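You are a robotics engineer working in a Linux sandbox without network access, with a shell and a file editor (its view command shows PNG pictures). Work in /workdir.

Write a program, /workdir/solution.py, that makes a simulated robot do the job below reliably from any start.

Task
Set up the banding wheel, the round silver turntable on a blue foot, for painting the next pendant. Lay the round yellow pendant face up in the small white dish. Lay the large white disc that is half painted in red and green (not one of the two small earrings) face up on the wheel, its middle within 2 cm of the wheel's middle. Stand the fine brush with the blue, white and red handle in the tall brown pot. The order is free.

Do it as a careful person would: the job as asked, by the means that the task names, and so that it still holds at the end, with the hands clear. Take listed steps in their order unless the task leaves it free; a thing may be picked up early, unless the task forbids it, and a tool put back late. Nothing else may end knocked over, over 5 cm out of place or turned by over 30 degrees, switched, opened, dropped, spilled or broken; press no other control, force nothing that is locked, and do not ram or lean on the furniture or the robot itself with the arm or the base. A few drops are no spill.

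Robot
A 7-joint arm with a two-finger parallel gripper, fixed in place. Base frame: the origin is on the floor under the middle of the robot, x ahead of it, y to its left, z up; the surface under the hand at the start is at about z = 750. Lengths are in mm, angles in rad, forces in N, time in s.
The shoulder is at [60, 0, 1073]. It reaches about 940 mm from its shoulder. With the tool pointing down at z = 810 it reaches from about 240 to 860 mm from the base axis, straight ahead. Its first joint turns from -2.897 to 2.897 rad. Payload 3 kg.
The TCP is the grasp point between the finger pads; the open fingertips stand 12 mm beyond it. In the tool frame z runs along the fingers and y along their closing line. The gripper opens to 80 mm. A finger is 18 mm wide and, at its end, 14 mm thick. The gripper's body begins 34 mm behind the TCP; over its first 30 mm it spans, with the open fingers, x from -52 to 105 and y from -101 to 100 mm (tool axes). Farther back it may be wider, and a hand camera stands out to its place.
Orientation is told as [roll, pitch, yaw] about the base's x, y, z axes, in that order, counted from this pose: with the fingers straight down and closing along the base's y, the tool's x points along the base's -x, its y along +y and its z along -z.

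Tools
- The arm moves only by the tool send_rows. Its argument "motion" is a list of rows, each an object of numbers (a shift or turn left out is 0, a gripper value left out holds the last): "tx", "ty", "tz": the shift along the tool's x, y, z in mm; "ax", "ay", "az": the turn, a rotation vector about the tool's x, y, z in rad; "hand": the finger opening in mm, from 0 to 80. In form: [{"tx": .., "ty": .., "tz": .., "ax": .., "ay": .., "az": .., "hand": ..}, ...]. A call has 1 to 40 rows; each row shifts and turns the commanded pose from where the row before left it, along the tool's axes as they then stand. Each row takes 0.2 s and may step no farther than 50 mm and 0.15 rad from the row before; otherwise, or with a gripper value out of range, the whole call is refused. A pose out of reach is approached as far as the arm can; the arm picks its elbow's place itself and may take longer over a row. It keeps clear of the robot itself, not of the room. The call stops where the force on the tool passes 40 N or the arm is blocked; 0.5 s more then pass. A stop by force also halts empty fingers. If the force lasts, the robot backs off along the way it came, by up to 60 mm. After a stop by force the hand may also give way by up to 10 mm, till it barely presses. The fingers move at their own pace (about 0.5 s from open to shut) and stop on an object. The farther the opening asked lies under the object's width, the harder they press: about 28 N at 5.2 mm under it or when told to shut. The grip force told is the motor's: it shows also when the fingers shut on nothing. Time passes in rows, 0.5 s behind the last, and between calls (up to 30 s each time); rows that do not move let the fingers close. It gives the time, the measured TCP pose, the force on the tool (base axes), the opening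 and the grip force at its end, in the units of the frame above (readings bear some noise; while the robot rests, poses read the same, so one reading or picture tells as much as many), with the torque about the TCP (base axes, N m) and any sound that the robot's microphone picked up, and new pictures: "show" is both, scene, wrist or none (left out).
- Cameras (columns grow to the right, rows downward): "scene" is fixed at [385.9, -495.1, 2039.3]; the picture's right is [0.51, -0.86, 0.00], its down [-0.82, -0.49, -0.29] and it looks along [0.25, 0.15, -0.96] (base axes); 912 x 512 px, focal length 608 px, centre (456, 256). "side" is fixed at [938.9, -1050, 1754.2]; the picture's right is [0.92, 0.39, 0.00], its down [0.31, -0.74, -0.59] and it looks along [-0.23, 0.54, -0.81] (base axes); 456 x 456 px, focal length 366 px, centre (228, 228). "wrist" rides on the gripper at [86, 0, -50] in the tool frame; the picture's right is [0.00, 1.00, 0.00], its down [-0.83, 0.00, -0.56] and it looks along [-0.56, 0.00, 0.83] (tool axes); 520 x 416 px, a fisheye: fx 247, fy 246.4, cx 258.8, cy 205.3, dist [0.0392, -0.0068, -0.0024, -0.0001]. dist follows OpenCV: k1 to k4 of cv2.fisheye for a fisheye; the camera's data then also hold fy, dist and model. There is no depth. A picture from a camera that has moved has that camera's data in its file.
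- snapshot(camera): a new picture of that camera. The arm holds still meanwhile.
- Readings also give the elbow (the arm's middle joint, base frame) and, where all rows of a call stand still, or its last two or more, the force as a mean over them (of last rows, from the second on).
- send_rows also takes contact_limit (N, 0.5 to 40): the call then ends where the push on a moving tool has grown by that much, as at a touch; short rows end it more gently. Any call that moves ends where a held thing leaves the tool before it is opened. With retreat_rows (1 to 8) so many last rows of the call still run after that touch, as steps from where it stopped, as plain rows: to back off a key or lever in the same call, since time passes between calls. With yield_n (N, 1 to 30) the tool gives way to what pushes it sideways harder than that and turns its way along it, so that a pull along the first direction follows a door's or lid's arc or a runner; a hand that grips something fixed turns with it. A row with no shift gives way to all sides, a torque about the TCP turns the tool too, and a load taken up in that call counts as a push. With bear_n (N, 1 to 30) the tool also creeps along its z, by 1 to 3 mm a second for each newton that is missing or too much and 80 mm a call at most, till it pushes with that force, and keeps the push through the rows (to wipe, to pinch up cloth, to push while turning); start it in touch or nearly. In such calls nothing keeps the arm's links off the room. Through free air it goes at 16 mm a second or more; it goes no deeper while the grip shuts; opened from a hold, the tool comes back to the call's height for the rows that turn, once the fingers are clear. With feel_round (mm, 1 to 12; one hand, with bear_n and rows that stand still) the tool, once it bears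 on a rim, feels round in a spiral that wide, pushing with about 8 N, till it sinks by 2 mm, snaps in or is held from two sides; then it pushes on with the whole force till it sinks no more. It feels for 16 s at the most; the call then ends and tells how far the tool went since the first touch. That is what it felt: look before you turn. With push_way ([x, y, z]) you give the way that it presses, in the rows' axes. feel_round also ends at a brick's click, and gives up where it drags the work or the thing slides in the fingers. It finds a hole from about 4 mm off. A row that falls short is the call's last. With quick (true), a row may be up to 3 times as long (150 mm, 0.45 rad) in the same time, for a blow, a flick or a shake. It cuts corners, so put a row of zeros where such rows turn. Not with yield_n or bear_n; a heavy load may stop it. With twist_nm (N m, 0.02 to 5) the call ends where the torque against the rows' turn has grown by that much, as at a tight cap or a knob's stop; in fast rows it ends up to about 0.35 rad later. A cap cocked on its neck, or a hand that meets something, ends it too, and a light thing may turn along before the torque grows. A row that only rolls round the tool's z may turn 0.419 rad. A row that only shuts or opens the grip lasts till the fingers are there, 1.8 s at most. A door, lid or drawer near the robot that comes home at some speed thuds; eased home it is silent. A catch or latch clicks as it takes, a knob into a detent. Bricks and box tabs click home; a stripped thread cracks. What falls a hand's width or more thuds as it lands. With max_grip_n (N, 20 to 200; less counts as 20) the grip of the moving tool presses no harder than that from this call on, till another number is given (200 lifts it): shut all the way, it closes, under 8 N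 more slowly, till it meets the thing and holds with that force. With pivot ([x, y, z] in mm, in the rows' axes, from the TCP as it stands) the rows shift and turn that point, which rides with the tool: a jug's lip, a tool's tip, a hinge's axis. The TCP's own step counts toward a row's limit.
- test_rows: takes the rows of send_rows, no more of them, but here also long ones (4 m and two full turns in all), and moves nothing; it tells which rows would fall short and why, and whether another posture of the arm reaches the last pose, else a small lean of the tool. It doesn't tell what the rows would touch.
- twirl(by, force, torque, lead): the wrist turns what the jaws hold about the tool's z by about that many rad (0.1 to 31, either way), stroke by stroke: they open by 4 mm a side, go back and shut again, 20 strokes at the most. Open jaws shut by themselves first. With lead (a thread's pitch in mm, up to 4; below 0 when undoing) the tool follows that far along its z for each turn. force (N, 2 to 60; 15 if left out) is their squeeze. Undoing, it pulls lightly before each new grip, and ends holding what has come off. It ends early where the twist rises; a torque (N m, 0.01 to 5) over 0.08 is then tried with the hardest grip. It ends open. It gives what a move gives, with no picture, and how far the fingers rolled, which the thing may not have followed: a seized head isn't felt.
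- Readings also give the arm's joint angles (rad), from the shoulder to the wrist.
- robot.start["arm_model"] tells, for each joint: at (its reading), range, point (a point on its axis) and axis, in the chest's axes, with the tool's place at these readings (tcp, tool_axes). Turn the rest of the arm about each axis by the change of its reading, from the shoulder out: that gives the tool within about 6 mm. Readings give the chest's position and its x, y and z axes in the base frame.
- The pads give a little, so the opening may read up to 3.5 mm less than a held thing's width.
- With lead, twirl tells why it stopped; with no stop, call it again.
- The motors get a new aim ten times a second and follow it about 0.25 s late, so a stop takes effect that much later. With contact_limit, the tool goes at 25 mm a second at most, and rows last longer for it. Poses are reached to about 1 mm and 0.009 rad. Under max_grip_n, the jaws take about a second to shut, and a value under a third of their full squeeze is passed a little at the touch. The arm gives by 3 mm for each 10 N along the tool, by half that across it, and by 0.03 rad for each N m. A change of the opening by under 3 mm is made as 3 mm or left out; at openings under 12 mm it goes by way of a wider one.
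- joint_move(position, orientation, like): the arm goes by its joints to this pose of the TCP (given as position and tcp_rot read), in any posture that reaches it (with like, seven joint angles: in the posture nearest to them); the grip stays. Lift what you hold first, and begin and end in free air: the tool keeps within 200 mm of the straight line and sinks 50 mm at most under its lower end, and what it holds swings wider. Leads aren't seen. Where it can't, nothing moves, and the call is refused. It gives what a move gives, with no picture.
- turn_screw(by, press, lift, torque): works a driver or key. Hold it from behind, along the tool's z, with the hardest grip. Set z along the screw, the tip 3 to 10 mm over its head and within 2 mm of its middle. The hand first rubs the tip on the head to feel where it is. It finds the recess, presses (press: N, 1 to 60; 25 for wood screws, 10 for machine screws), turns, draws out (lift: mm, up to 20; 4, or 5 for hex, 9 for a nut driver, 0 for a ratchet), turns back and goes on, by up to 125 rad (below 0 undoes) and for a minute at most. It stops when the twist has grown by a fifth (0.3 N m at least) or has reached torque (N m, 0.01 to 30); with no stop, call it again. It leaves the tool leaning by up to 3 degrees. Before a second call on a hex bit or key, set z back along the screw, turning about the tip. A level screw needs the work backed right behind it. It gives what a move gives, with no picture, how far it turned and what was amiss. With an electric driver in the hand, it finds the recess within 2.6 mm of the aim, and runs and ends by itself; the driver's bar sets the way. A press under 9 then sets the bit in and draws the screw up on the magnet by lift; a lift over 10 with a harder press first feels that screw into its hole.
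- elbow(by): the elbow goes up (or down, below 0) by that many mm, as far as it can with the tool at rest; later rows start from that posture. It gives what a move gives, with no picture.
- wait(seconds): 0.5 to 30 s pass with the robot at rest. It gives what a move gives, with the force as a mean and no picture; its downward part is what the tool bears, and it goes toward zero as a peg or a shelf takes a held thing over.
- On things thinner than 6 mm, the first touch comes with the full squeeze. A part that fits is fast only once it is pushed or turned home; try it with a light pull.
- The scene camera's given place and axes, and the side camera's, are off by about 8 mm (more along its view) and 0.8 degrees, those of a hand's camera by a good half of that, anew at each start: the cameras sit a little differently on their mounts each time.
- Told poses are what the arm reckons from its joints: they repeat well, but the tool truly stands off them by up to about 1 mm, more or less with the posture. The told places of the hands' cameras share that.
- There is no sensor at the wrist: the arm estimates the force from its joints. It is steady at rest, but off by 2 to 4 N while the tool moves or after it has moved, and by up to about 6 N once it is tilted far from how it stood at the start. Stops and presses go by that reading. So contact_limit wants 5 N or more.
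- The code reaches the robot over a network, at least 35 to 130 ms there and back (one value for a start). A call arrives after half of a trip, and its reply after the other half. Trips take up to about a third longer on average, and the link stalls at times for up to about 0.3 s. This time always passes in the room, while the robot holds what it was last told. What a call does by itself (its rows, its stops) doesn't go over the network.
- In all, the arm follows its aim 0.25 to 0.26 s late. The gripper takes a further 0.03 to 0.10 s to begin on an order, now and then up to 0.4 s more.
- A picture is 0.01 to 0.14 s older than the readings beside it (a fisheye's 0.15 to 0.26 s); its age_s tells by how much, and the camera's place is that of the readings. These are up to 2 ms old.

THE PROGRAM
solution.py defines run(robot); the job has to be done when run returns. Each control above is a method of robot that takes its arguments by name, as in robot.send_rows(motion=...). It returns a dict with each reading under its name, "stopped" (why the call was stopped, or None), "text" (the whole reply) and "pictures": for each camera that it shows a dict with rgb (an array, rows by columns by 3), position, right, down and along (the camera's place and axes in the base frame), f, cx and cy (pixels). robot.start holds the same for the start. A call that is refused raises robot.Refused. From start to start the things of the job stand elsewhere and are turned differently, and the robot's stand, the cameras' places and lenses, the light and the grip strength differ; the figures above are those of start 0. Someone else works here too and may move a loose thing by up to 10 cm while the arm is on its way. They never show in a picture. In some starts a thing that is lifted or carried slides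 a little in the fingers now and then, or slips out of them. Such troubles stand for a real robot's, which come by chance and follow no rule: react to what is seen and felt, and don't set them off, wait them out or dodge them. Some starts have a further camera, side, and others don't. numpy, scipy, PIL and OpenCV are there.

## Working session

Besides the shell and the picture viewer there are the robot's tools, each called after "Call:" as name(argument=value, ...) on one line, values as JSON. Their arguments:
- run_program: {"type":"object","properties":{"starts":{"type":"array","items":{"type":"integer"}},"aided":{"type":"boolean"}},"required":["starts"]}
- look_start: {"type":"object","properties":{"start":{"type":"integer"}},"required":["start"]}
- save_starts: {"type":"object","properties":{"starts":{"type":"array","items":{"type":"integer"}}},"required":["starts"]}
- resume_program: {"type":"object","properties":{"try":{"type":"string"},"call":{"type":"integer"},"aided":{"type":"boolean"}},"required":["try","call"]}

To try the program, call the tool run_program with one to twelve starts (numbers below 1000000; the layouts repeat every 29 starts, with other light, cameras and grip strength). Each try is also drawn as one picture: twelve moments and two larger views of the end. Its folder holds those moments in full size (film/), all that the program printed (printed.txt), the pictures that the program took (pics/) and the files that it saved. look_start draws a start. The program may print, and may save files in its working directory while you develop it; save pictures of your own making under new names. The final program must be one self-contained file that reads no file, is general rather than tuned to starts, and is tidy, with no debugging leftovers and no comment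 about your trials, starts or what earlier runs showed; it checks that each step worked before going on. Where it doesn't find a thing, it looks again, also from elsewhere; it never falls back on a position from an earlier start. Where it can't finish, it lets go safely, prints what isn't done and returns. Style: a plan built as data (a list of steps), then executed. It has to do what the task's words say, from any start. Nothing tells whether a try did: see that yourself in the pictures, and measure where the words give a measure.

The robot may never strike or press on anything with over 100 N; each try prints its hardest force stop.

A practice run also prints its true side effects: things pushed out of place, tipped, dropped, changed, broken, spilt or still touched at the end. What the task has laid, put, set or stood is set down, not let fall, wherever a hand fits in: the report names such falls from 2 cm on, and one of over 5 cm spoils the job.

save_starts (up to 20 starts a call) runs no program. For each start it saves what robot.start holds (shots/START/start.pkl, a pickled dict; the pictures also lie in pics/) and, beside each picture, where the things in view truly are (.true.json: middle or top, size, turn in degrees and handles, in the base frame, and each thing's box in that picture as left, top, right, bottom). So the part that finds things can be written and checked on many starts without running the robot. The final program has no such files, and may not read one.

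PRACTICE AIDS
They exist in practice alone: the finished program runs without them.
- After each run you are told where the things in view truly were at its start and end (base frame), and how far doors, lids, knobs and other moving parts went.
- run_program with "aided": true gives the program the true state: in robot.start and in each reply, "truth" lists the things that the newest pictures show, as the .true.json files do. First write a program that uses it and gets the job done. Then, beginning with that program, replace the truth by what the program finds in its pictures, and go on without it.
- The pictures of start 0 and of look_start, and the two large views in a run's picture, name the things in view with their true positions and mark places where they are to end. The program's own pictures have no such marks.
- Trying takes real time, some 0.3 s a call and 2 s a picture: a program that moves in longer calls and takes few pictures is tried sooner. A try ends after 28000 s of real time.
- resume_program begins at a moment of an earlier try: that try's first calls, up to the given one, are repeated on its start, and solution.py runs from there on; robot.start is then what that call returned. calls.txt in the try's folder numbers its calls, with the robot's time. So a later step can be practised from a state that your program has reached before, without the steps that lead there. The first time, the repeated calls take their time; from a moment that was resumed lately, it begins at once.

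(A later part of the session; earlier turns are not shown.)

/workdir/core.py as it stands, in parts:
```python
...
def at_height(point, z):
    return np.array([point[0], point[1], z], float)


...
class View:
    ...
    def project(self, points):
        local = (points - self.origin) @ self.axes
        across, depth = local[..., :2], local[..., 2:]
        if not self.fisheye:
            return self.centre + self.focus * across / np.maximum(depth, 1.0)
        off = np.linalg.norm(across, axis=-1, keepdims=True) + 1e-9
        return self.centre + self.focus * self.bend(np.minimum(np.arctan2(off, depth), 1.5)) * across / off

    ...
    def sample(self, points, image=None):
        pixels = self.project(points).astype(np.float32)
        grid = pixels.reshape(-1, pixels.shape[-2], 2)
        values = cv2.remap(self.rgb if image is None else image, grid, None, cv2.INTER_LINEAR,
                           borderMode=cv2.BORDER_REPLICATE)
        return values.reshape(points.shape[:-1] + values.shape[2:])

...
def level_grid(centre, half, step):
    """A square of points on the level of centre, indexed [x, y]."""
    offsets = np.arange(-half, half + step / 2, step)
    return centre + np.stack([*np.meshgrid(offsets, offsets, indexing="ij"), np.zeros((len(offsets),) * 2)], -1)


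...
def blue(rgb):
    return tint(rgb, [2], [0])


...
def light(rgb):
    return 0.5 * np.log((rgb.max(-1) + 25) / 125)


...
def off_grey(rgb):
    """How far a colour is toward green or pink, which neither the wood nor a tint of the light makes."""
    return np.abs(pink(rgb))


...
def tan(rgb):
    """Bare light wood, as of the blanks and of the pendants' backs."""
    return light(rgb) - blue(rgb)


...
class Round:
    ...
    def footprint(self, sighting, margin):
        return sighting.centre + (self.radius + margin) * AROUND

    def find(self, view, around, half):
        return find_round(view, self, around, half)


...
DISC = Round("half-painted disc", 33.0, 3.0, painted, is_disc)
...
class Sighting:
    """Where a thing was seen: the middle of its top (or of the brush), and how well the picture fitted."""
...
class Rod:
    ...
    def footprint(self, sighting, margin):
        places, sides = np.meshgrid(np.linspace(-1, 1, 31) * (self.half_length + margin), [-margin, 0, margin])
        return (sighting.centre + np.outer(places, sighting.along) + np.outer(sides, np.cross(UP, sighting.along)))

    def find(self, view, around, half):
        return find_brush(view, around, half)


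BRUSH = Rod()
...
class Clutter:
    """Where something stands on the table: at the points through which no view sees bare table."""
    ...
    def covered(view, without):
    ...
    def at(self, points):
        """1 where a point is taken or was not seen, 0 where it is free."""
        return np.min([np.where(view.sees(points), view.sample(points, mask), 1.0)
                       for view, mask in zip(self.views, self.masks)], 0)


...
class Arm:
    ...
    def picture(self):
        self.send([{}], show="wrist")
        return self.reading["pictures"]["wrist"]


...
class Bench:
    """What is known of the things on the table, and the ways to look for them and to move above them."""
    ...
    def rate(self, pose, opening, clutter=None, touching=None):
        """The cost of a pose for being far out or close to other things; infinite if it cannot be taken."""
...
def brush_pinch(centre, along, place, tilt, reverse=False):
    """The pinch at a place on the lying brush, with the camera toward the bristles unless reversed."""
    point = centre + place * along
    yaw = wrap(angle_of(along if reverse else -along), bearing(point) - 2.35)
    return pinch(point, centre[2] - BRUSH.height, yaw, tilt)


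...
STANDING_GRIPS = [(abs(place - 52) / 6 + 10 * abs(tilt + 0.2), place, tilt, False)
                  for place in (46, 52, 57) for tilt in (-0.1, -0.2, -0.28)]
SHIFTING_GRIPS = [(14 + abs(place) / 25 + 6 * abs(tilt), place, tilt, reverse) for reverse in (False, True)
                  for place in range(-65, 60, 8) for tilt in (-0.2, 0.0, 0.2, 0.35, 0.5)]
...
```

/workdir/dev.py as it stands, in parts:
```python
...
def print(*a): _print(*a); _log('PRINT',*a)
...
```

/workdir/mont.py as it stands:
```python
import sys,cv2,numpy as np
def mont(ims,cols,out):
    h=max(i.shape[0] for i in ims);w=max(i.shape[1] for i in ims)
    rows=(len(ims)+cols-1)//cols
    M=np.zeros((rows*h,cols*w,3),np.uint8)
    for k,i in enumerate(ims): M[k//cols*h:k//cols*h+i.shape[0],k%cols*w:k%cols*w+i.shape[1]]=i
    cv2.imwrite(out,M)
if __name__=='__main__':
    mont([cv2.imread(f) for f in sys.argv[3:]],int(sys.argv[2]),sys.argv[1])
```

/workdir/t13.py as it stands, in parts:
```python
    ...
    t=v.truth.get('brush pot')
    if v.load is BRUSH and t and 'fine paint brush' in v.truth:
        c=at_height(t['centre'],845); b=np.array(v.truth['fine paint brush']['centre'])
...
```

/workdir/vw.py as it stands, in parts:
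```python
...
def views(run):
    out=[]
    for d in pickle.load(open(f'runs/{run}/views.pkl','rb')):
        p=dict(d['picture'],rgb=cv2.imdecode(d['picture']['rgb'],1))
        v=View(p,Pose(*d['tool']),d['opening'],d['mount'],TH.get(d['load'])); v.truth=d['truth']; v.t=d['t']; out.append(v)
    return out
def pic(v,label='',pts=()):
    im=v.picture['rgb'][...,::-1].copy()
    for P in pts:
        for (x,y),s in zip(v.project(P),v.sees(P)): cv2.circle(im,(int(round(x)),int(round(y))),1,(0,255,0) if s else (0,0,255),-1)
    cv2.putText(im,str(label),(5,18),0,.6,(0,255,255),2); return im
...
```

```bash
cd /workdir && awk '/half-painted disc/{f=1} f' runs/036_start106/log.txt | head -150; cat vw.py
```

```text
 spot half-painted disc (array([643., 394., 753.]), 0.98, '', '')
 spot half-painted disc (array([643., 394., 753.]), 0.98, '', '')
  t 72.3 13  [626.3 382.7 894.7] [-74.   0.] w 79.8 0.2 F [0.0, 1.2, 0.8]   q3 0.059
LOOK 12
 spot half-painted disc (array([642.9, 394.5, 753. ]), 0.99, '', '')
  t 78.7 24  [626.4 382.3 894.8] [80.  0.] w 79.8 0.0 F [0.2, 0.8, 1.1]   q3 0.543
LOOK 13
 spot half-painted disc (array([643.3, 394.2, 753. ]), 0.98, '', '')
CHOOSE the half-painted disc cost 0.0 rank 0 [643. 394. 762.] [34.  0.] stretch 624 
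  t 82.7 9  [642.1 394.4 876.8] [35. -0.] w 79.8 0.1 F [-1.3, 0.8, 1.4]   q3 0.384
  t 86.5 16 guard [643.8 393.6 797. ] [34. -0.] w 79.8 0.1 F [-0.3, 0.8, 0.8]   q3 0.337
LOOK 14
 spot half-painted disc (array([643.1, 395.1, 753. ]), 0.99, '', '')
  t 90.8 13 guard [643.8 394.7 762. ] [34. -0.] w 79.8 0.1 F [0.7, 0.5, 2.4] stopped in row 13: touch   q3 0.318
  t 92.3 3  [643.7 394.6 761.9] [34.  0.] w 64.7 24.1 F [0.7, 0.5, 1.5]   q3 0.318
CHOOSE the banding wheel cost 4.1 rank 0 [368. 595. 816.] [146.   0.] stretch 584 
  t 98.6 37  [448.5 409.7 877. ] [120.   0.] w 0.0 18.6 F [0.4, 0.8, 0.6] stopped in row 27: the held thing left the tool; the command  q3 0.787
PRINT Again (lay the half-painted disc on the wheel): the half-painted disc left the fingers
  t 99.8 1  [448.6 409.5 876.8] [120.   0.] w 80.0 0.0 F [0.6, 0.9, 0.6]   q3 0.787
  t 104.2 19  [433.2 393.6 895.4] [0. 0.] w 80.0 0.1 F [-1.1, 1.3, 0.6]   q3 0.476
LOOK 15
 spot half-painted disc (array([447.2, 394.7, 760. ]), 1.0, '', array([ 0.16, -0.14,  0.  ]))
 spot half-painted disc (array([447.2, 394.7, 760. ]), 0.99, '', array([ 0.16, -0.14,  0.  ]))
  t 110.0 13  [434.4 382.3 895.4] [-75.   0.] w 80.0 0.2 F [-0.1, 0.1, 0.5]   q3 0.29
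LOOK 16
 spot half-painted disc (array([447.4, 396.1, 758.8]), 0.97, '', array([ 0.06, -0.16,  0.  ]))
  t 117.1 24  [434.2 382.  895.6] [80.  0.] w 80.0 0.0 F [0.3, 1.5, -0.9]   q3 0.654
LOOK 17
 spot half-painted disc (array([448.1, 395.4, 758.2]), 0.98, '', array([ 0.11, -0.11,  0.  ]))
CHOOSE the half-painted disc cost 5.2 rank 0 [450. 399. 770.] [ 9. -9.] stretch 454 
  t 122.4 12  [450.8 399.  878.2] [ 8. -9.] w 80.0 0.1 F [-0.1, 1.1, 1.4]   q3 0.396
  t 126.0 15 guard [450.  397.9 805.3] [ 9. -8.] w 80.0 0.0 F [-0.1, 1.4, 1.9]   q3 0.274
LOOK 18
 spot half-painted disc (array([448. , 396. , 758.8]), 1.0, '', array([ 0.11, -0.14,  0.  ]))
  t 131.2 13 guard [451.5 400.  770. ] [ 9. -9.] w 80.0 0.2 F [-0.5, 1.3, 1.1] stopped in row 13: touch   q3 0.197
  t 133.1 3  [450.1 399.1 770.8] [ 9. -9.] w 0.0 17.5 F [-0.3, 0.6, 0.4]   q3 0.208
  t 134.3 1  [450.  399.  770.3] [ 9. -9.] w 80.0 0.1 F [-0.3, 0.6, -0.3]   q3 0.208
PRINT Again (lay the half-painted disc on the wheel): the fingers closed to 0 mm, which is not the half-painted disc
  t 137.1 11  [450.6 398.9 877.6] [ 9. -9.] w 80.0 0.1 F [-0.6, 0.8, -0.3]   q3 0.387
  t 138.6 5  [434.8 382.9 895.7] [-0. -0.] w 80.0 0.1 F [0.3, 2.0, -0.2]   q3 0.391
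LOOK 19
 spot half-painted disc (array([406.3, 428.1, 757.6]), 0.99, '', array([ 0.08, -0.11,  0.  ]))
 spot half-painted disc (array([406.3, 428.1, 757.6]), 0.99, '', array([ 0.08, -0.11,  0.  ]))
  t 144.4 12  [394.2 413.8 895.1] [-75.   0.] w 80.0 0.1 F [0.7, -0.1, 0.3]   q3 0.265
LOOK 20
 spot half-painted disc (array([405.5, 428.9, 757.6]), 1.0, '', array([ 0.03, -0.14,  0.  ]))
  t 151.6 24  [394.3 413.7 895.4] [80.  0.] w 80.0 0.0 F [-0.6, 1.5, 0.6]   q3 0.623
LOOK 21
 spot half-painted disc (array([406.5, 427.8, 758.2]), 0.99, '', array([ 0.11, -0.11,  0.  ]))
CHOOSE the half-painted disc cost 8.8 rank 0 [406. 428. 767.] [17.  0.] stretch 473 
  t 156.6 11  [406.1 428.  877.2] [17.  0.] w 80.0 0.0 F [-0.1, 0.8, 1.1]   q3 0.424
  t 160.2 15 guard [405.6 428.4 802.4] [17.  0.] w 80.0 0.1 F [-0.6, 1.2, 0.7]   q3 0.34
LOOK 22
 spot half-painted disc (array([406.5, 428.8, 756.9]), 1.0, '', array([ 0.08, -0.08,  0.  ]))
  t 165.0 13 guard [406.4 429.  768.8] [17. -0.] w 80.0 0.0 F [-0.7, 1.2, 1.1] stopped in row 12: touch   q3 0.288
  t 166.4 4 guard [406.6 428.6 768.7] [17. -0.] w 80.0 0.0 F [-0.5, 1.6, 1.0] stopped in row 4: touch a  q3 0.281
  t 168.2 3  [406.3 428.4 768.5] [17. -0.] w 0.0 18.4 F [0.3, 1.8, -0.2]   q3 0.29
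  t 169.3 1  [406.3 428.3 768.9] [17. -0.] w 79.8 0.1 F [0.1, 1.7, 1.2]   q3 0.288
PRINT Again (lay the half-painted disc on the wheel): the fingers closed to 0 mm, which is not the half-painted disc
  t 172.1 11  [406.2 428.6 875.9] [17. -0.] w 79.8 0.0 F [-0.7, 1.8, -0.2]   q3 0.421
  t 173.7 5  [394.3 413.9 896. ] [0. 0.] w 79.8 0.1 F [0.8, 2.2, -0.8]   q3 0.401
LOOK 23
 spot half-painted disc (array([393.3, 438.2, 753. ]), 0.97, '', '')
 spot half-painted disc (array([393.3, 438.2, 753. ]), 0.97, '', '')
  t 178.3 13  [380.7 421.4 895.1] [-75.   0.] w 79.8 0.1 F [0.1, 0.5, 1.5]   q3 0.251
LOOK 24
 spot half-painted disc (array([392.9, 438.2, 753. ]), 0.98, '', '')
  t 184.9 24  [381.3 421.5 894.9] [80.  0.] w 79.8 0.0 F [-1.0, 1.4, -0.7]   q3 0.611
LOOK 25
 spot half-painted disc (array([393.2, 438.1, 753. ]), 0.98, '', '')
CHOOSE the half-painted disc cost 2.3 rank 0 [393. 438. 762.] [17.  0.] stretch 474 
  t 189.3 11  [393.5 438.7 877. ] [17.  0.] w 79.8 0.0 F [-1.1, 0.7, 0.7]   q3 0.41
  t 193.1 16 guard [393.6 438.3 797.7] [18.  0.] w 79.8 0.0 F [-0.3, 0.9, 1.2]   q3 0.318
LOOK 26
 spot half-painted disc (array([393. , 439.1, 753. ]), 0.99, '', '')
  t 196.4 13 guard [393.  438.5 768.8] [17. -0.] w 79.8 0.0 F [-1.1, 0.2, 2.4] stopped in row 8: touch a  q3 0.283
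  t 197.7 7 guard [393.6 438.2 768.9] [17. -0.] w 79.8 0.2 F [-0.5, 0.4, 2.8] stopped in row 3: touch a  q3 0.284
PRINT Again (lay the half-painted disc on the wheel): the hand met something beside the half-painted disc
  t 200.5 11  [393.1 438.1 876.8] [17. -0.] w 79.8 0.1 F [-0.3, 0.4, -1.3]   q3 0.417
  t 202.1 5  [380.7 422.4 894.8] [-0.  0.] w 79.8 0.2 F [0.8, 1.2, -0.2]   q3 0.4
LOOK 27
 spot half-painted disc (array([393. , 438.2, 753. ]), 0.98, '', '')
 spot half-painted disc (array([393. , 438.2, 753. ]), 0.98, '', '')
  t 206.8 13  [380.6 421.5 894.6] [-74.  -0.] w 79.8 0.0 F [-0.1, 0.7, 0.8]   q3 0.234
LOOK 28
 spot half-painted disc (array([392.9, 438.2, 753. ]), 0.98, '', '')
  t 213.4 24  [380.5 421.4 894.6] [80.  0.] w 79.8 0.0 F [-0.3, 0.5, -0.2]   q3 0.592
LOOK 29
 spot half-painted disc (array([393. , 438.2, 753. ]), 0.98, '', '')
CHOOSE the half-painted disc cost 6.7 rank 0 [393. 438. 762.] [43.  0.] stretch 474 
  t 217.3 8  [392.8 437.6 877.2] [43. -0.] w 79.8 0.0 F [-1.0, 0.8, 0.5]   q3 0.457
  t 221.1 16 guard [393.  437.9 797.5] [43. -0.] w 79.8 0.1 F [0.5, 1.0, 0.8]   q3 0.363
LOOK 30
 spot half-painted disc (array([392.6, 439. , 753. ]), 0.99, '', '')
  t 224.3 13 guard [393.5 438.2 768.8] [43. -0.] w 79.8 0.1 F [-1.3, 1.0, 2.2] stopped in row 8: touch a  q3 0.323
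  t 225.6 7 guard [392.6 438.7 768.4] [43.  0.] w 79.8 0.1 F [-1.4, 0.5, 1.5] stopped in row 3: touch a  q3 0.316
PRINT Again (lay the half-painted disc on the wheel): the hand met something beside the half-painted disc
  t 228.4 11  [393.2 437.6 876.8] [43.  0.] w 79.8 0.0 F [0.0, 1.7, -0.5]   q3 0.461
  t 230.8 9  [379.6 422.6 895. ] [-0. -0.] w 79.8 0.0 F [0.1, 2.5, -0.1]   q3 0.379
LOOK 31
 spot half-painted disc (array([392.9, 438.1, 753. ]), 0.97, '', '')
 spot half-painted disc (array([392.9, 438. , 753. ]), 0.97, '', '')
  t 235.5 13  [380.1 422.1 894.8] [-75.  -0.] w 79.8 0.0 F [0.4, 1.4, 0.1]   q3 0.218
LOOK 32
 spot half-painted disc (array([393.3, 438.2, 753. ]), 0.98, '', '')
  t 242.1 24  [380.3 421.9 894.7] [80.  0.] w 79.8 0.1 F [-0.5, 1.3, 0.5]   q3 0.574
LOOK 33
 spot half-painted disc (array([393.1, 438. , 753. ]), 0.98, '', '')
CHOOSE the half-painted disc cost 11.8 rank 0 [393. 438. 762.] [17.  0.] stretch 474 
  t 246.6 11  [392.7 438.4 877.4] [17. -0.] w 79.8 0.0 F [0.4, 0.2, -0.3]   q3 0.382
  t 250.3 16 guard [393.1 438.3 797.6] [17. -0.] w 79.8 0.0 F [0.3, 1.5, 1.4]   q3 0.297
LOOK 34
 spot half-painted disc (array([392.9, 438.8, 753. ]), 0.99, '', '')
  t 253.9 13 guard [393.6 438.5 768.7] [17. -0.] w 79.8 0.1 F [-0.8, 1.4, 0.8] stopped in row 9: touch a  q3 0.257
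  t 255.2 7 guard [393.4 438.1 768.9] [17. -0.] w 79.8 0.0 F [-0.9, 1.5, -0.1] stopped in row 3: touch a  q3 0.262
PRINT Again (lay the half-painted disc on the wheel): the hand met something beside the half-painted disc
  t 258.0 11  [393.4 438.4 877.1] [17. -0.] w 79.8 0.0 F [-0.1, 0.5, -0.1]   q3 0.386
  t 259.6 5  [381.1 421.8 895.2] [-0.  0.] w 79.8 0.0 F [-0.2, 1.3, -0.8]   q3 0.365
LOOK 35
 spot half-painted disc (array([393.1, 437.8, 753. ]), 0.98, '', '')
 spot half-painted disc (array([393.1, 437.9, 753. ]), 0.98, '', '')
  t 264.3 13  [379.6 421.8 894.9] [-75.   0.] w 79.8 0.1 F [-0.9, 0.7, 0.2]   q3 0.209
LOOK 36
 spot half-painted disc (array([393.1, 437.9, 753. ]), 0.97, '', '')
  t 270.8 24  [379.4 421.7 895. ] [80. -0.] w 79.8 0.2 F [0.5, 1.9, 0.0]   q3 0.564
LOOK 37
 spot half-painted disc (array([393., 438., 753.]), 0.98, '', '')
CHOOSE the half-painted disc cost 15.9 rank 0 [393. 437. 765.] [172.  34.] stretch 406 
  t 276.2 16  [393.3 437.6 880.4] [172.  34.] w 79.8 0.1 F [-0.5, 2.4, 0.1]   q3 0.351
  t 280.0 16 guard [392.7 437.5 800. ] [172.  34.] w 79.8 0.0 F [-0.3, 1.8, 0.9]   q3 0.452
LOOK 38
 spot half-painted disc (array([393. , 438.3, 753. ]), 0.99, '', '')
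  t 284.6 13 guard [392.4 436.8 764.9] [172.  35.] w 79.8 0.0 F [-0.3, 2.1, 1.9] stopped in row 13: touch   q3 0.478
  t 286.3 3  [392.4 436.7 765.1] [172.  35.] w 64.7 24.0 F [-0.6, 1.9, 1.2]   q3 0.478
CHOOSE the banding wheel cost 8.7 rank 0 [368. 594. 819.] [129.  34.] stretch 528 
  t 290.3 16  [342.  471.4 879.7] [132.  34.] w 64.7 24.1 F [0.2, 1.1, 1.1]   q3 0.461
 spot banding wheel (array([368.7, 594.5, 804. ]), 0.79, '', '')
 spot white dish (array([488.2, 509.3, 776. ]), 0.99, '', '')
LOOK 39
 spot banding wheel (array([368.7, 594.5, 804. ]), 0.79, '', '')
  t 294.5 13  [367.8 594.7 832.7] [129.  34.] w 64.7 23.5 F [-1.8, 1.2, 0.3]   q3 0.45
 spot banding wheel (array([368.3, 594.3, 804. ]), 0.47, '', '')
 spot white dish (array([486.9, 510.2, 776. ]), 1.0, '', '')
LOOK 40
 rim_is_there 1.0
  t 297.7 13 guard [367.4 594.3 818.9] [129.  35.] w 64.7 23.6 F [-1.6, 2.8, 3.3] stopped in row 9: touch a  q3 0.435
 spot banding wheel (array([368.5, 594.3, 804. ]), 0.44, '', '')
 spot white dish (array([486.9, 510.3, 776. ]), 0.94, '', '')
LOOK 41
 rim_is_there 1.0
import pickle,glob,sys,numpy as np,cv2
from core import *
from mont import mont
TH={t.name:t for t in (WHEEL,DISH,POT,PENDANT,DISC,BRUSH)}
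def views(run):
    out=[]
    for d in pickle.load(open(f'runs/{run}/views.pkl','rb')):
        p=dict(d['picture'],rgb=cv2.imdecode(d['picture']['rgb'],1))
        v=View(p,Pose(*d['tool']),d['opening'],d['mount'],TH.get(d['load'])); v.truth=d['truth']; v.t=d['t']; out.append(v)
    return out
def pic(v,label='',pts=()):
    im=v.picture['rgb'][...,::-1].copy()
    for P in pts:
        for (x,y),s in zip(v.project(P),v.sees(P)): cv2.circle(im,(int(round(x)),int(round(y))),1,(0,255,0) if s else (0,0,255),-1)
    cv2.putText(im,str(label),(5,18),0,.6,(0,255,255),2); return im
if __name__=='__main__':
    V=views(sys.argv[1]); idx=[int(a) for a in sys.argv[2:]]
    mont([pic(V[i],i) for i in idx],min(3,len(idx)),'v/a.png')
```

```bash
cd /workdir && python3 vw.py 036_start106 15 18 19 22 23 26
```

```text
(no output)
```

View /workdir/v/a.png

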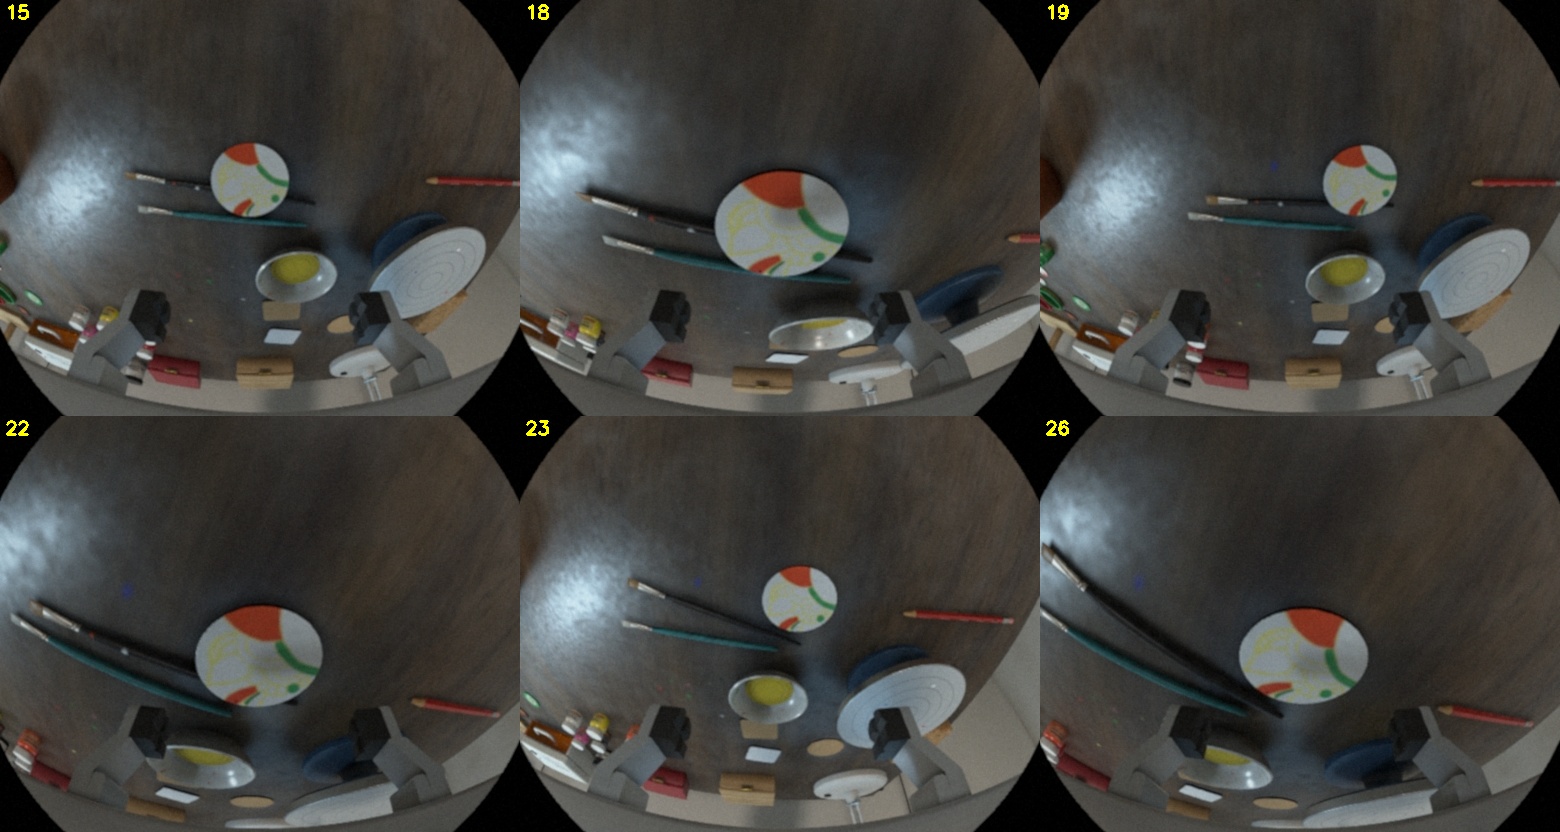

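```bash
cd /workdir && cat t8.py | head -30; cat > t19.py <<'E'
from vw import *
V=views('036_start106')
ims=[]
for i in (15,16,17,23,24,25):
    v=V[i]
    rgb=cv2.GaussianBlur(v.rgb,(0,0),1.0)
    crack=cv2.morphologyEx(light(rgb),cv2.MORPH_BLACKHAT,np.ones((13,13)))
    m=Clutter.covered(v,DISC.footprint(Sighting(np.array([447.,395,759]) if i<20 else np.array([393.,438,753]),1),5))
    im=pic(v,i); im[m>0]=(0.5*im[m>0]+[0,0,120]).astype(np.uint8)
    ims.append(im)
    if i in (15,23,24): print(i,np.round(crack[170:215:2,170],2))
mont(ims,3,'v/a.png')
E
python3 t19.py
```

```text
from vw import *
import os,dataclasses
def allviews(pre=('011','013')):
    for r in sorted(os.listdir('runs')):
        if r[:3] in pre and os.path.exists(f'runs/{r}/views.pkl'):
            for i,v in enumerate(views(r)): yield r,i,v
if __name__=='__main__':
  D=[]
  for r,i,v in allviews():
    t=v.truth.get('half-painted pendant')
    if not t or v.load is DISC or t['tilt']>3: continue
    c=at_height(t['centre'],t['foot_top_z'][1])
    if apart(v.origin,c)<170 and v.sees(c+33*AROUND).mean()>.8 and abs(v.tool.tilt)<.3: D.append((r,i,v,c))
  print(len(D))
  for name,f in (('light',light),('a',lambda x:light(x)-.5*blue(x)+off_grey(x)),('b',lambda x:light(x)-.3*blue(x)+.5*off_grey(x)),('c',lambda x:light(x)-.5*np.clip(blue(x),0,1)+off_grey(x)),('d',lambda x:light(x)-.7*np.clip(blue(x),0,1)+1.5*off_grey(x))):
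    th=dataclasses.replace(DISC,stands_out=f)
    for lev in (753,807):
        R=[]
        for r,i,v,c in D:
            if abs(c[2]-lev)>2: continue
            s=th.find(v,c+[20,20,0],130)
            R.append((s[0].quality,apart(s[0].centre,c),len(s)) if s else (0,np.nan,0))
        R=np.array(R); print(name,lev,len(R),'miss',(R[:,2]==0).sum(),'multi',(R[:,2]>1).sum(),'q',np.round(np.percentile(R[R[:,2]>0,0],[0,10,50]),2),'err',np.round(np.nanpercentile(R[:,1],[50,90,100]),1))
15 [0.01 0.05 0.1  0.15 0.22 0.28 0.13 0.04 0.   0.   0.   0.01 0.02 0.02
 0.   0.   0.01 0.02 0.06 0.1  0.   0.   0.  ]
23 [0.02 0.01 0.   0.   0.05 0.12 0.17 0.24 0.29 0.15 0.07 0.03 0.   0.
 0.   0.   0.   0.   0.   0.02 0.06 0.1  0.13]
24 [0.   0.   0.   0.01 0.01 0.03 0.01 0.   0.   0.   0.01 0.03 0.02 0.01
 0.   0.   0.   0.   0.02 0.04 0.04 0.02 0.01]
```

View /workdir/v/a.png

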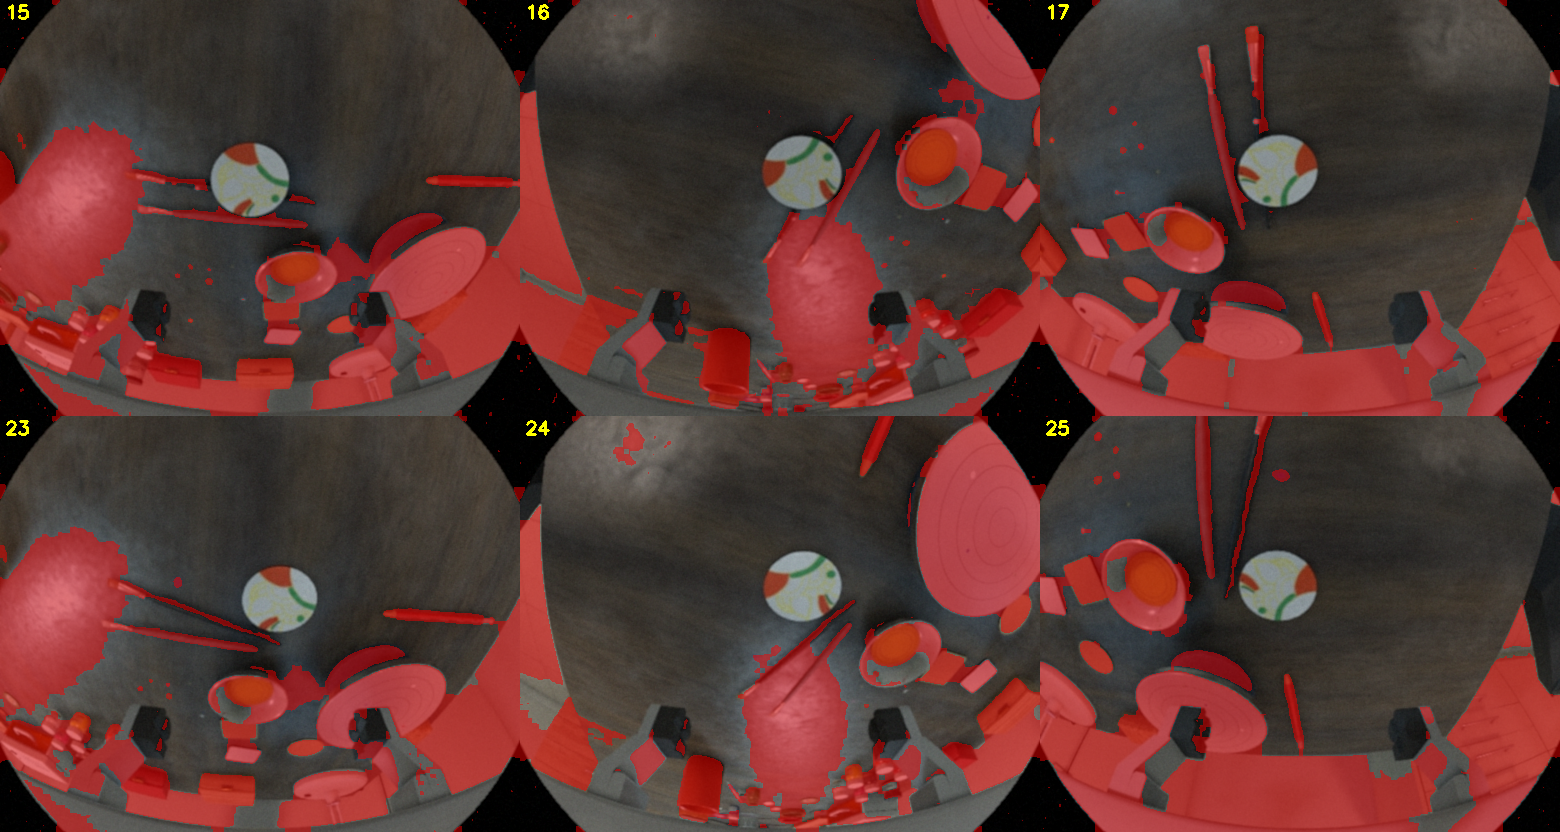

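```bash
cd /workdir && cat > t19.py <<'E'
from vw import *
V=views('036_start106')
def cov(th,dil):
    def covered(view, without):
        rgb = cv2.GaussianBlur(view.rgb, (0, 0), 1.0)
        crack = cv2.morphologyEx(light(rgb), cv2.MORPH_BLACKHAT, np.ones((13, 13)))
        crack=cv2.dilate(crack,np.ones((dil,dil)))
        mask = ((off_grey(rgb) > 0.06) | (np.abs(blue(rgb)) > 0.3) | (light(rgb) > 0.2) | (tan(rgb) > 0.24)
                | (crack > th))
        mask = cv2.morphologyEx(mask.astype(np.uint8), cv2.MORPH_CLOSE, np.ones((5, 5)))
        cv2.fillConvexPoly(mask, cv2.convexHull(np.rint(view.project(without)).astype(np.int32)), 0)
        return mask.astype(np.float32)
    return staticmethod(covered)
ims=[]
for idx,c in (((15,16,17),[447.,395,759]),((19,20,21),[406.,428,758]),((23,24,25),[393.,438,753])):
    c=np.array(c); g=level_grid(at_height(c,752),110,0.7)
    for th,dil in ((.17,1),(.13,5),(.10,5),(.08,5)):
        Clutter.covered=cov(th,dil)
        m=Clutter([V[i] for i in idx],DISC.footprint(Sighting(c,1),5)).at(g)
        im=V[idx[0]].sample(g,V[idx[0]].picture['rgb'])[...,::-1].copy(); im[m>0.5]=(0.5*im[m>0.5]+[0,0,120]).astype(np.uint8)
        cv2.putText(im,f'{th} {dil}',(5,18),0,.6,(0,255,255),2); ims.append(im)
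mont(ims,4,'v/a.png')
E
python3 t19.py
```

```text
(no output)
```

View /workdir/v/a.png

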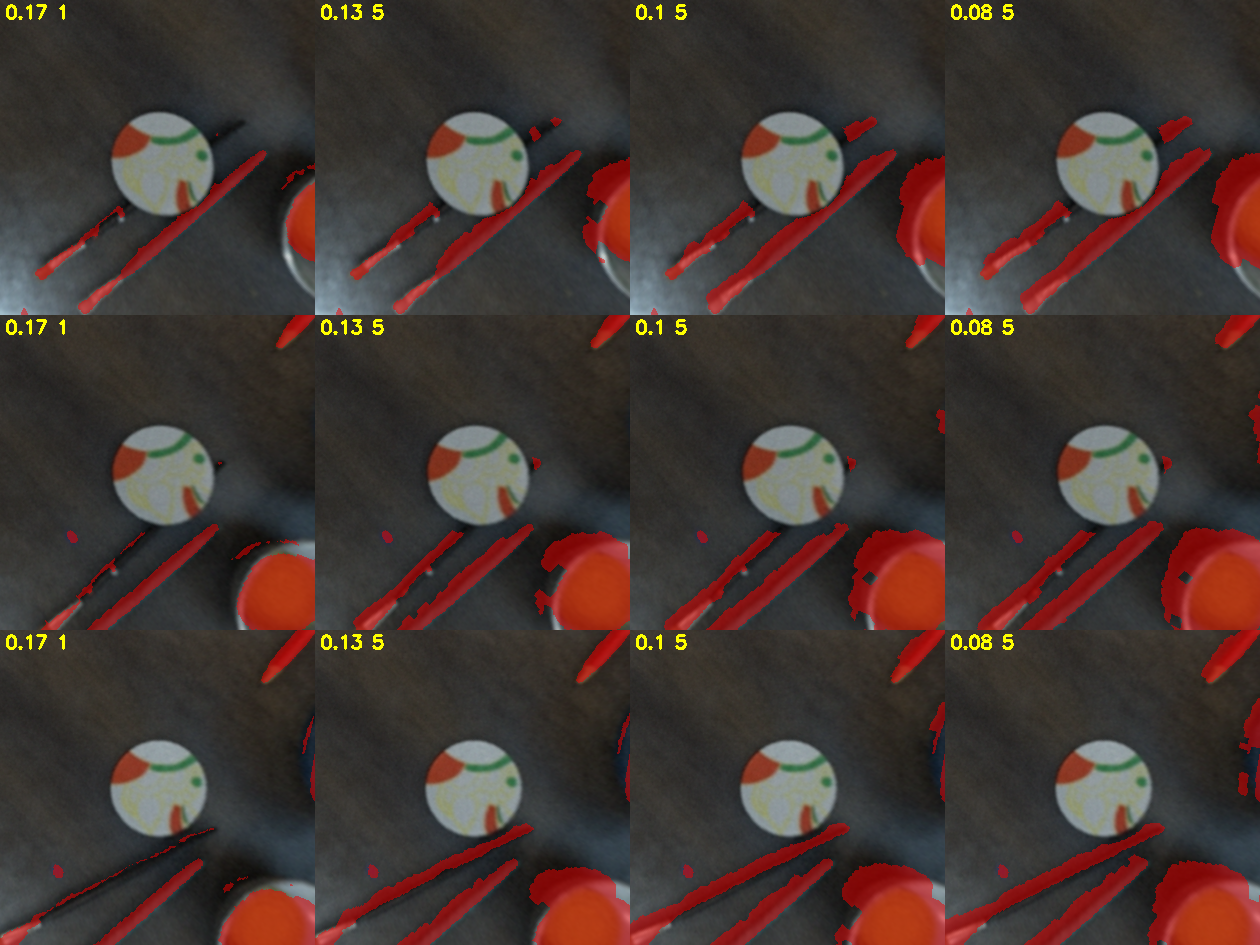

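```bash
cd /workdir && cat > t20.py <<'E'
from t8 import *
import re,core
def cov(th,dil):
    def covered(view, without):
        rgb = cv2.GaussianBlur(view.rgb, (0, 0), 1.0)
        crack = cv2.morphologyEx(light(rgb), cv2.MORPH_BLACKHAT, np.ones((13, 13)))
        crack=cv2.dilate(crack,np.ones((dil,dil)))
        mask = ((off_grey(rgb) > 0.06) | (np.abs(blue(rgb)) > 0.3) | (light(rgb) > 0.2) | (tan(rgb) > 0.24)
                | (crack > th))
        mask = cv2.morphologyEx(mask.astype(np.uint8), cv2.MORPH_CLOSE, np.ones((5, 5)))
        cv2.fillConvexPoly(mask, cv2.convexHull(np.rint(view.project(without)).astype(np.int32)), 0)
        return mask.astype(np.float32)
    return staticmethod(covered)
ims=[]
for r in sorted(os.listdir('runs')):
    if r[:3] not in ('028','029','032','036') or not os.path.exists(f'runs/{r}/views.pkl'): continue
    L=open(f'runs/{r}/log.txt').read().split('\n'); V=views(r); last=None
    for l in L:
        if l.startswith('LOOK'): last=int(l.split()[1])
        if l.startswith('CHOOSE the brush'):
            vs=V[last-2:last+1]; t=vs[0].truth.get('fine paint brush')
            s=[BRUSH.find(v,at_height(t['centre'],752.5),130) for v in vs]; s=[x[0] for x in s if x]
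            b=s[0]; b.centre=np.mean([x.centre for x in s],0)
            B=Bench.__new__(Bench); B.known={}; B.failed_grasps=[]
            out=[]
            for th,dil in ((.17,1),(.10,5)):
                Clutter.covered=cov(th,dil); cl=Clutter(vs,BRUSH.footprint(b,5))
                o=sorted((c+B.rate(brush_pinch(b.centre,b.along,*g),BRUSH.opening,cl),g) for c,*g in STANDING_GRIPS+SHIFTING_GRIPS)[0]
                out.append((round(float(o[0]),1),o[1]))
            print(r,last,out)
            g=level_grid(at_height(b.centre,752),110,0.7); m=cl.at(g)
            im=vs[0].sample(g,vs[0].picture['rgb'])[...,::-1].copy(); im[m>0.5]=(0.5*im[m>0.5]+[0,0,120]).astype(np.uint8)
            cv2.putText(im,r,(5,18),0,.6,(0,255,255),2); ims.append(im)
mont(ims[::3][:15],5,'v/a.png')
E
python3 t20.py
```

```text
028_start14 21 [(1.2, [57, -0.2, False]), (1.2, [57, -0.2, False])]
028_start15 21 [(15.5, [57, -0.2, False]), (17.6, [57, -0.2, False])]
028_start15 26 [(0.3, [52, -0.2, False]), (0.3, [52, -0.2, False])]
028_start18 25 [(4.9, [57, -0.2, False]), (5.6, [57, -0.28, False])]
028_start19 31 [(6.9, [57, -0.2, False]), (7.5, [57, -0.2, False])]
028_start19 35 [(7.1, [57, -0.1, False]), (7.6, [57, -0.2, False])]
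028_start19 39 [(0.3, [52, -0.2, False]), (0.3, [52, -0.2, False])]
028_start2 21 [(1.2, [57, -0.2, False]), (1.2, [57, -0.2, False])]
028_start20 21 [(1.2, [57, -0.2, False]), (1.2, [57, -0.2, False])]
028_start21 37 [(1.2, [57, -0.2, False]), (1.2, [57, -0.2, False])]
028_start22 43 [(1.2, [57, -0.2, False]), (1.2, [57, -0.2, False])]
028_start22 50 [(0.3, [52, -0.2, False]), (0.3, [52, -0.2, False])]
029_start16 23 [(1.2, [57, -0.2, False]), (1.2, [57, -0.2, False])]
029_start23 21 [(0.9, [52, -0.2, False]), (1.2, [57, -0.2, False])]
029_start24 21 [(5.5, [57, -0.28, False]), (6.4, [57, -0.28, False])]
029_start25 23 [(1.2, [57, -0.2, False]), (1.2, [57, -0.2, False])]
029_start27 21 [(1.8, [52, -0.2, False]), (1.9, [57, -0.2, False])]
029_start28 23 [(1.2, [57, -0.2, False]), (1.2, [57, -0.2, False])]
029_start6 21 [(1.2, [57, -0.2, False]), (1.2, [57, -0.2, False])]
032_start100 31 [(1.2, [57, -0.2, False]), (1.2, [57, -0.2, False])]
032_start101 23 [(1.2, [57, -0.2, False]), (1.2, [57, -0.2, False])]
032_start102 21 [(13.4, [57, -0.2, False]), (19.8, [57, -0.2, False])]
032_start102 26 [(0.3, [52, -0.2, False]), (0.3, [52, -0.2, False])]
032_start102 34 [(0.3, [52, -0.2, False]), (0.3, [52, -0.2, False])]
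032_start103 22 [(1.2, [57, -0.2, False]), (1.2, [57, -0.2, False])]
032_start104 49 [(1.2, [57, -0.2, False]), (1.5, [57, -0.2, False])]
032_start105 25 [(4.0, [57, -0.2, False]), (7.1, [57, -0.28, False])]
032_start106 31 [(6.9, [57, -0.2, False]), (6.9, [57, -0.2, False])]
032_start106 35 [(6.5, [57, -0.1, False]), (7.2, [57, -0.2, False])]
032_start106 39 [(0.3, [52, -0.2, False]), (0.3, [52, -0.2, False])]
032_start107 25 [(1.2, [57, -0.2, False]), (1.2, [57, -0.2, False])]
032_start108 23 [(1.2, [57, -0.2, False]), (1.2, [57, -0.2, False])]
032_start109 21 [(1.0, [52, -0.2, False]), (1.2, [57, -0.2, False])]
032_start110 28 [(0.6, [52, -0.2, False]), (1.2, [57, -0.2, False])]
032_start111 21 [(3.7, [57, -0.2, False]), (7.8, [57, -0.28, False])]
036_start104 24 [(1.2, [57, -0.2, False]), (1.2, [57, -0.2, False])]
036_start106 45 [(3.6, [57, -0.2, False]), (3.6, [57, -0.2, False])]
036_start106 50 [(0.3, [52, -0.2, False]), (0.3, [52, -0.2, False])]
036_start112 27 [(1.2, [57, -0.2, False]), (1.2, [57, -0.2, False])]
036_start113 21 [(3.1, [57, -0.2, False]), (7.0, [57, -0.2, False])]
036_start113 25 [(0.3, [52, -0.2, False]), (0.3, [52, -0.2, False])]
036_start114 25 [(1.2, [57, -0.2, False]), (1.5, [57, -0.2, False])]
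036_start115 22 [(1.2, [57, -0.2, False]), (1.2, [57, -0.2, False])]
036_start116 23 [(0.9, [52, -0.2, False]), (1.8, [57, -0.2, False])]
036_start117 21 [(4.5, [57, -0.2, False]), (7.6, [57, -0.28, False])]
```

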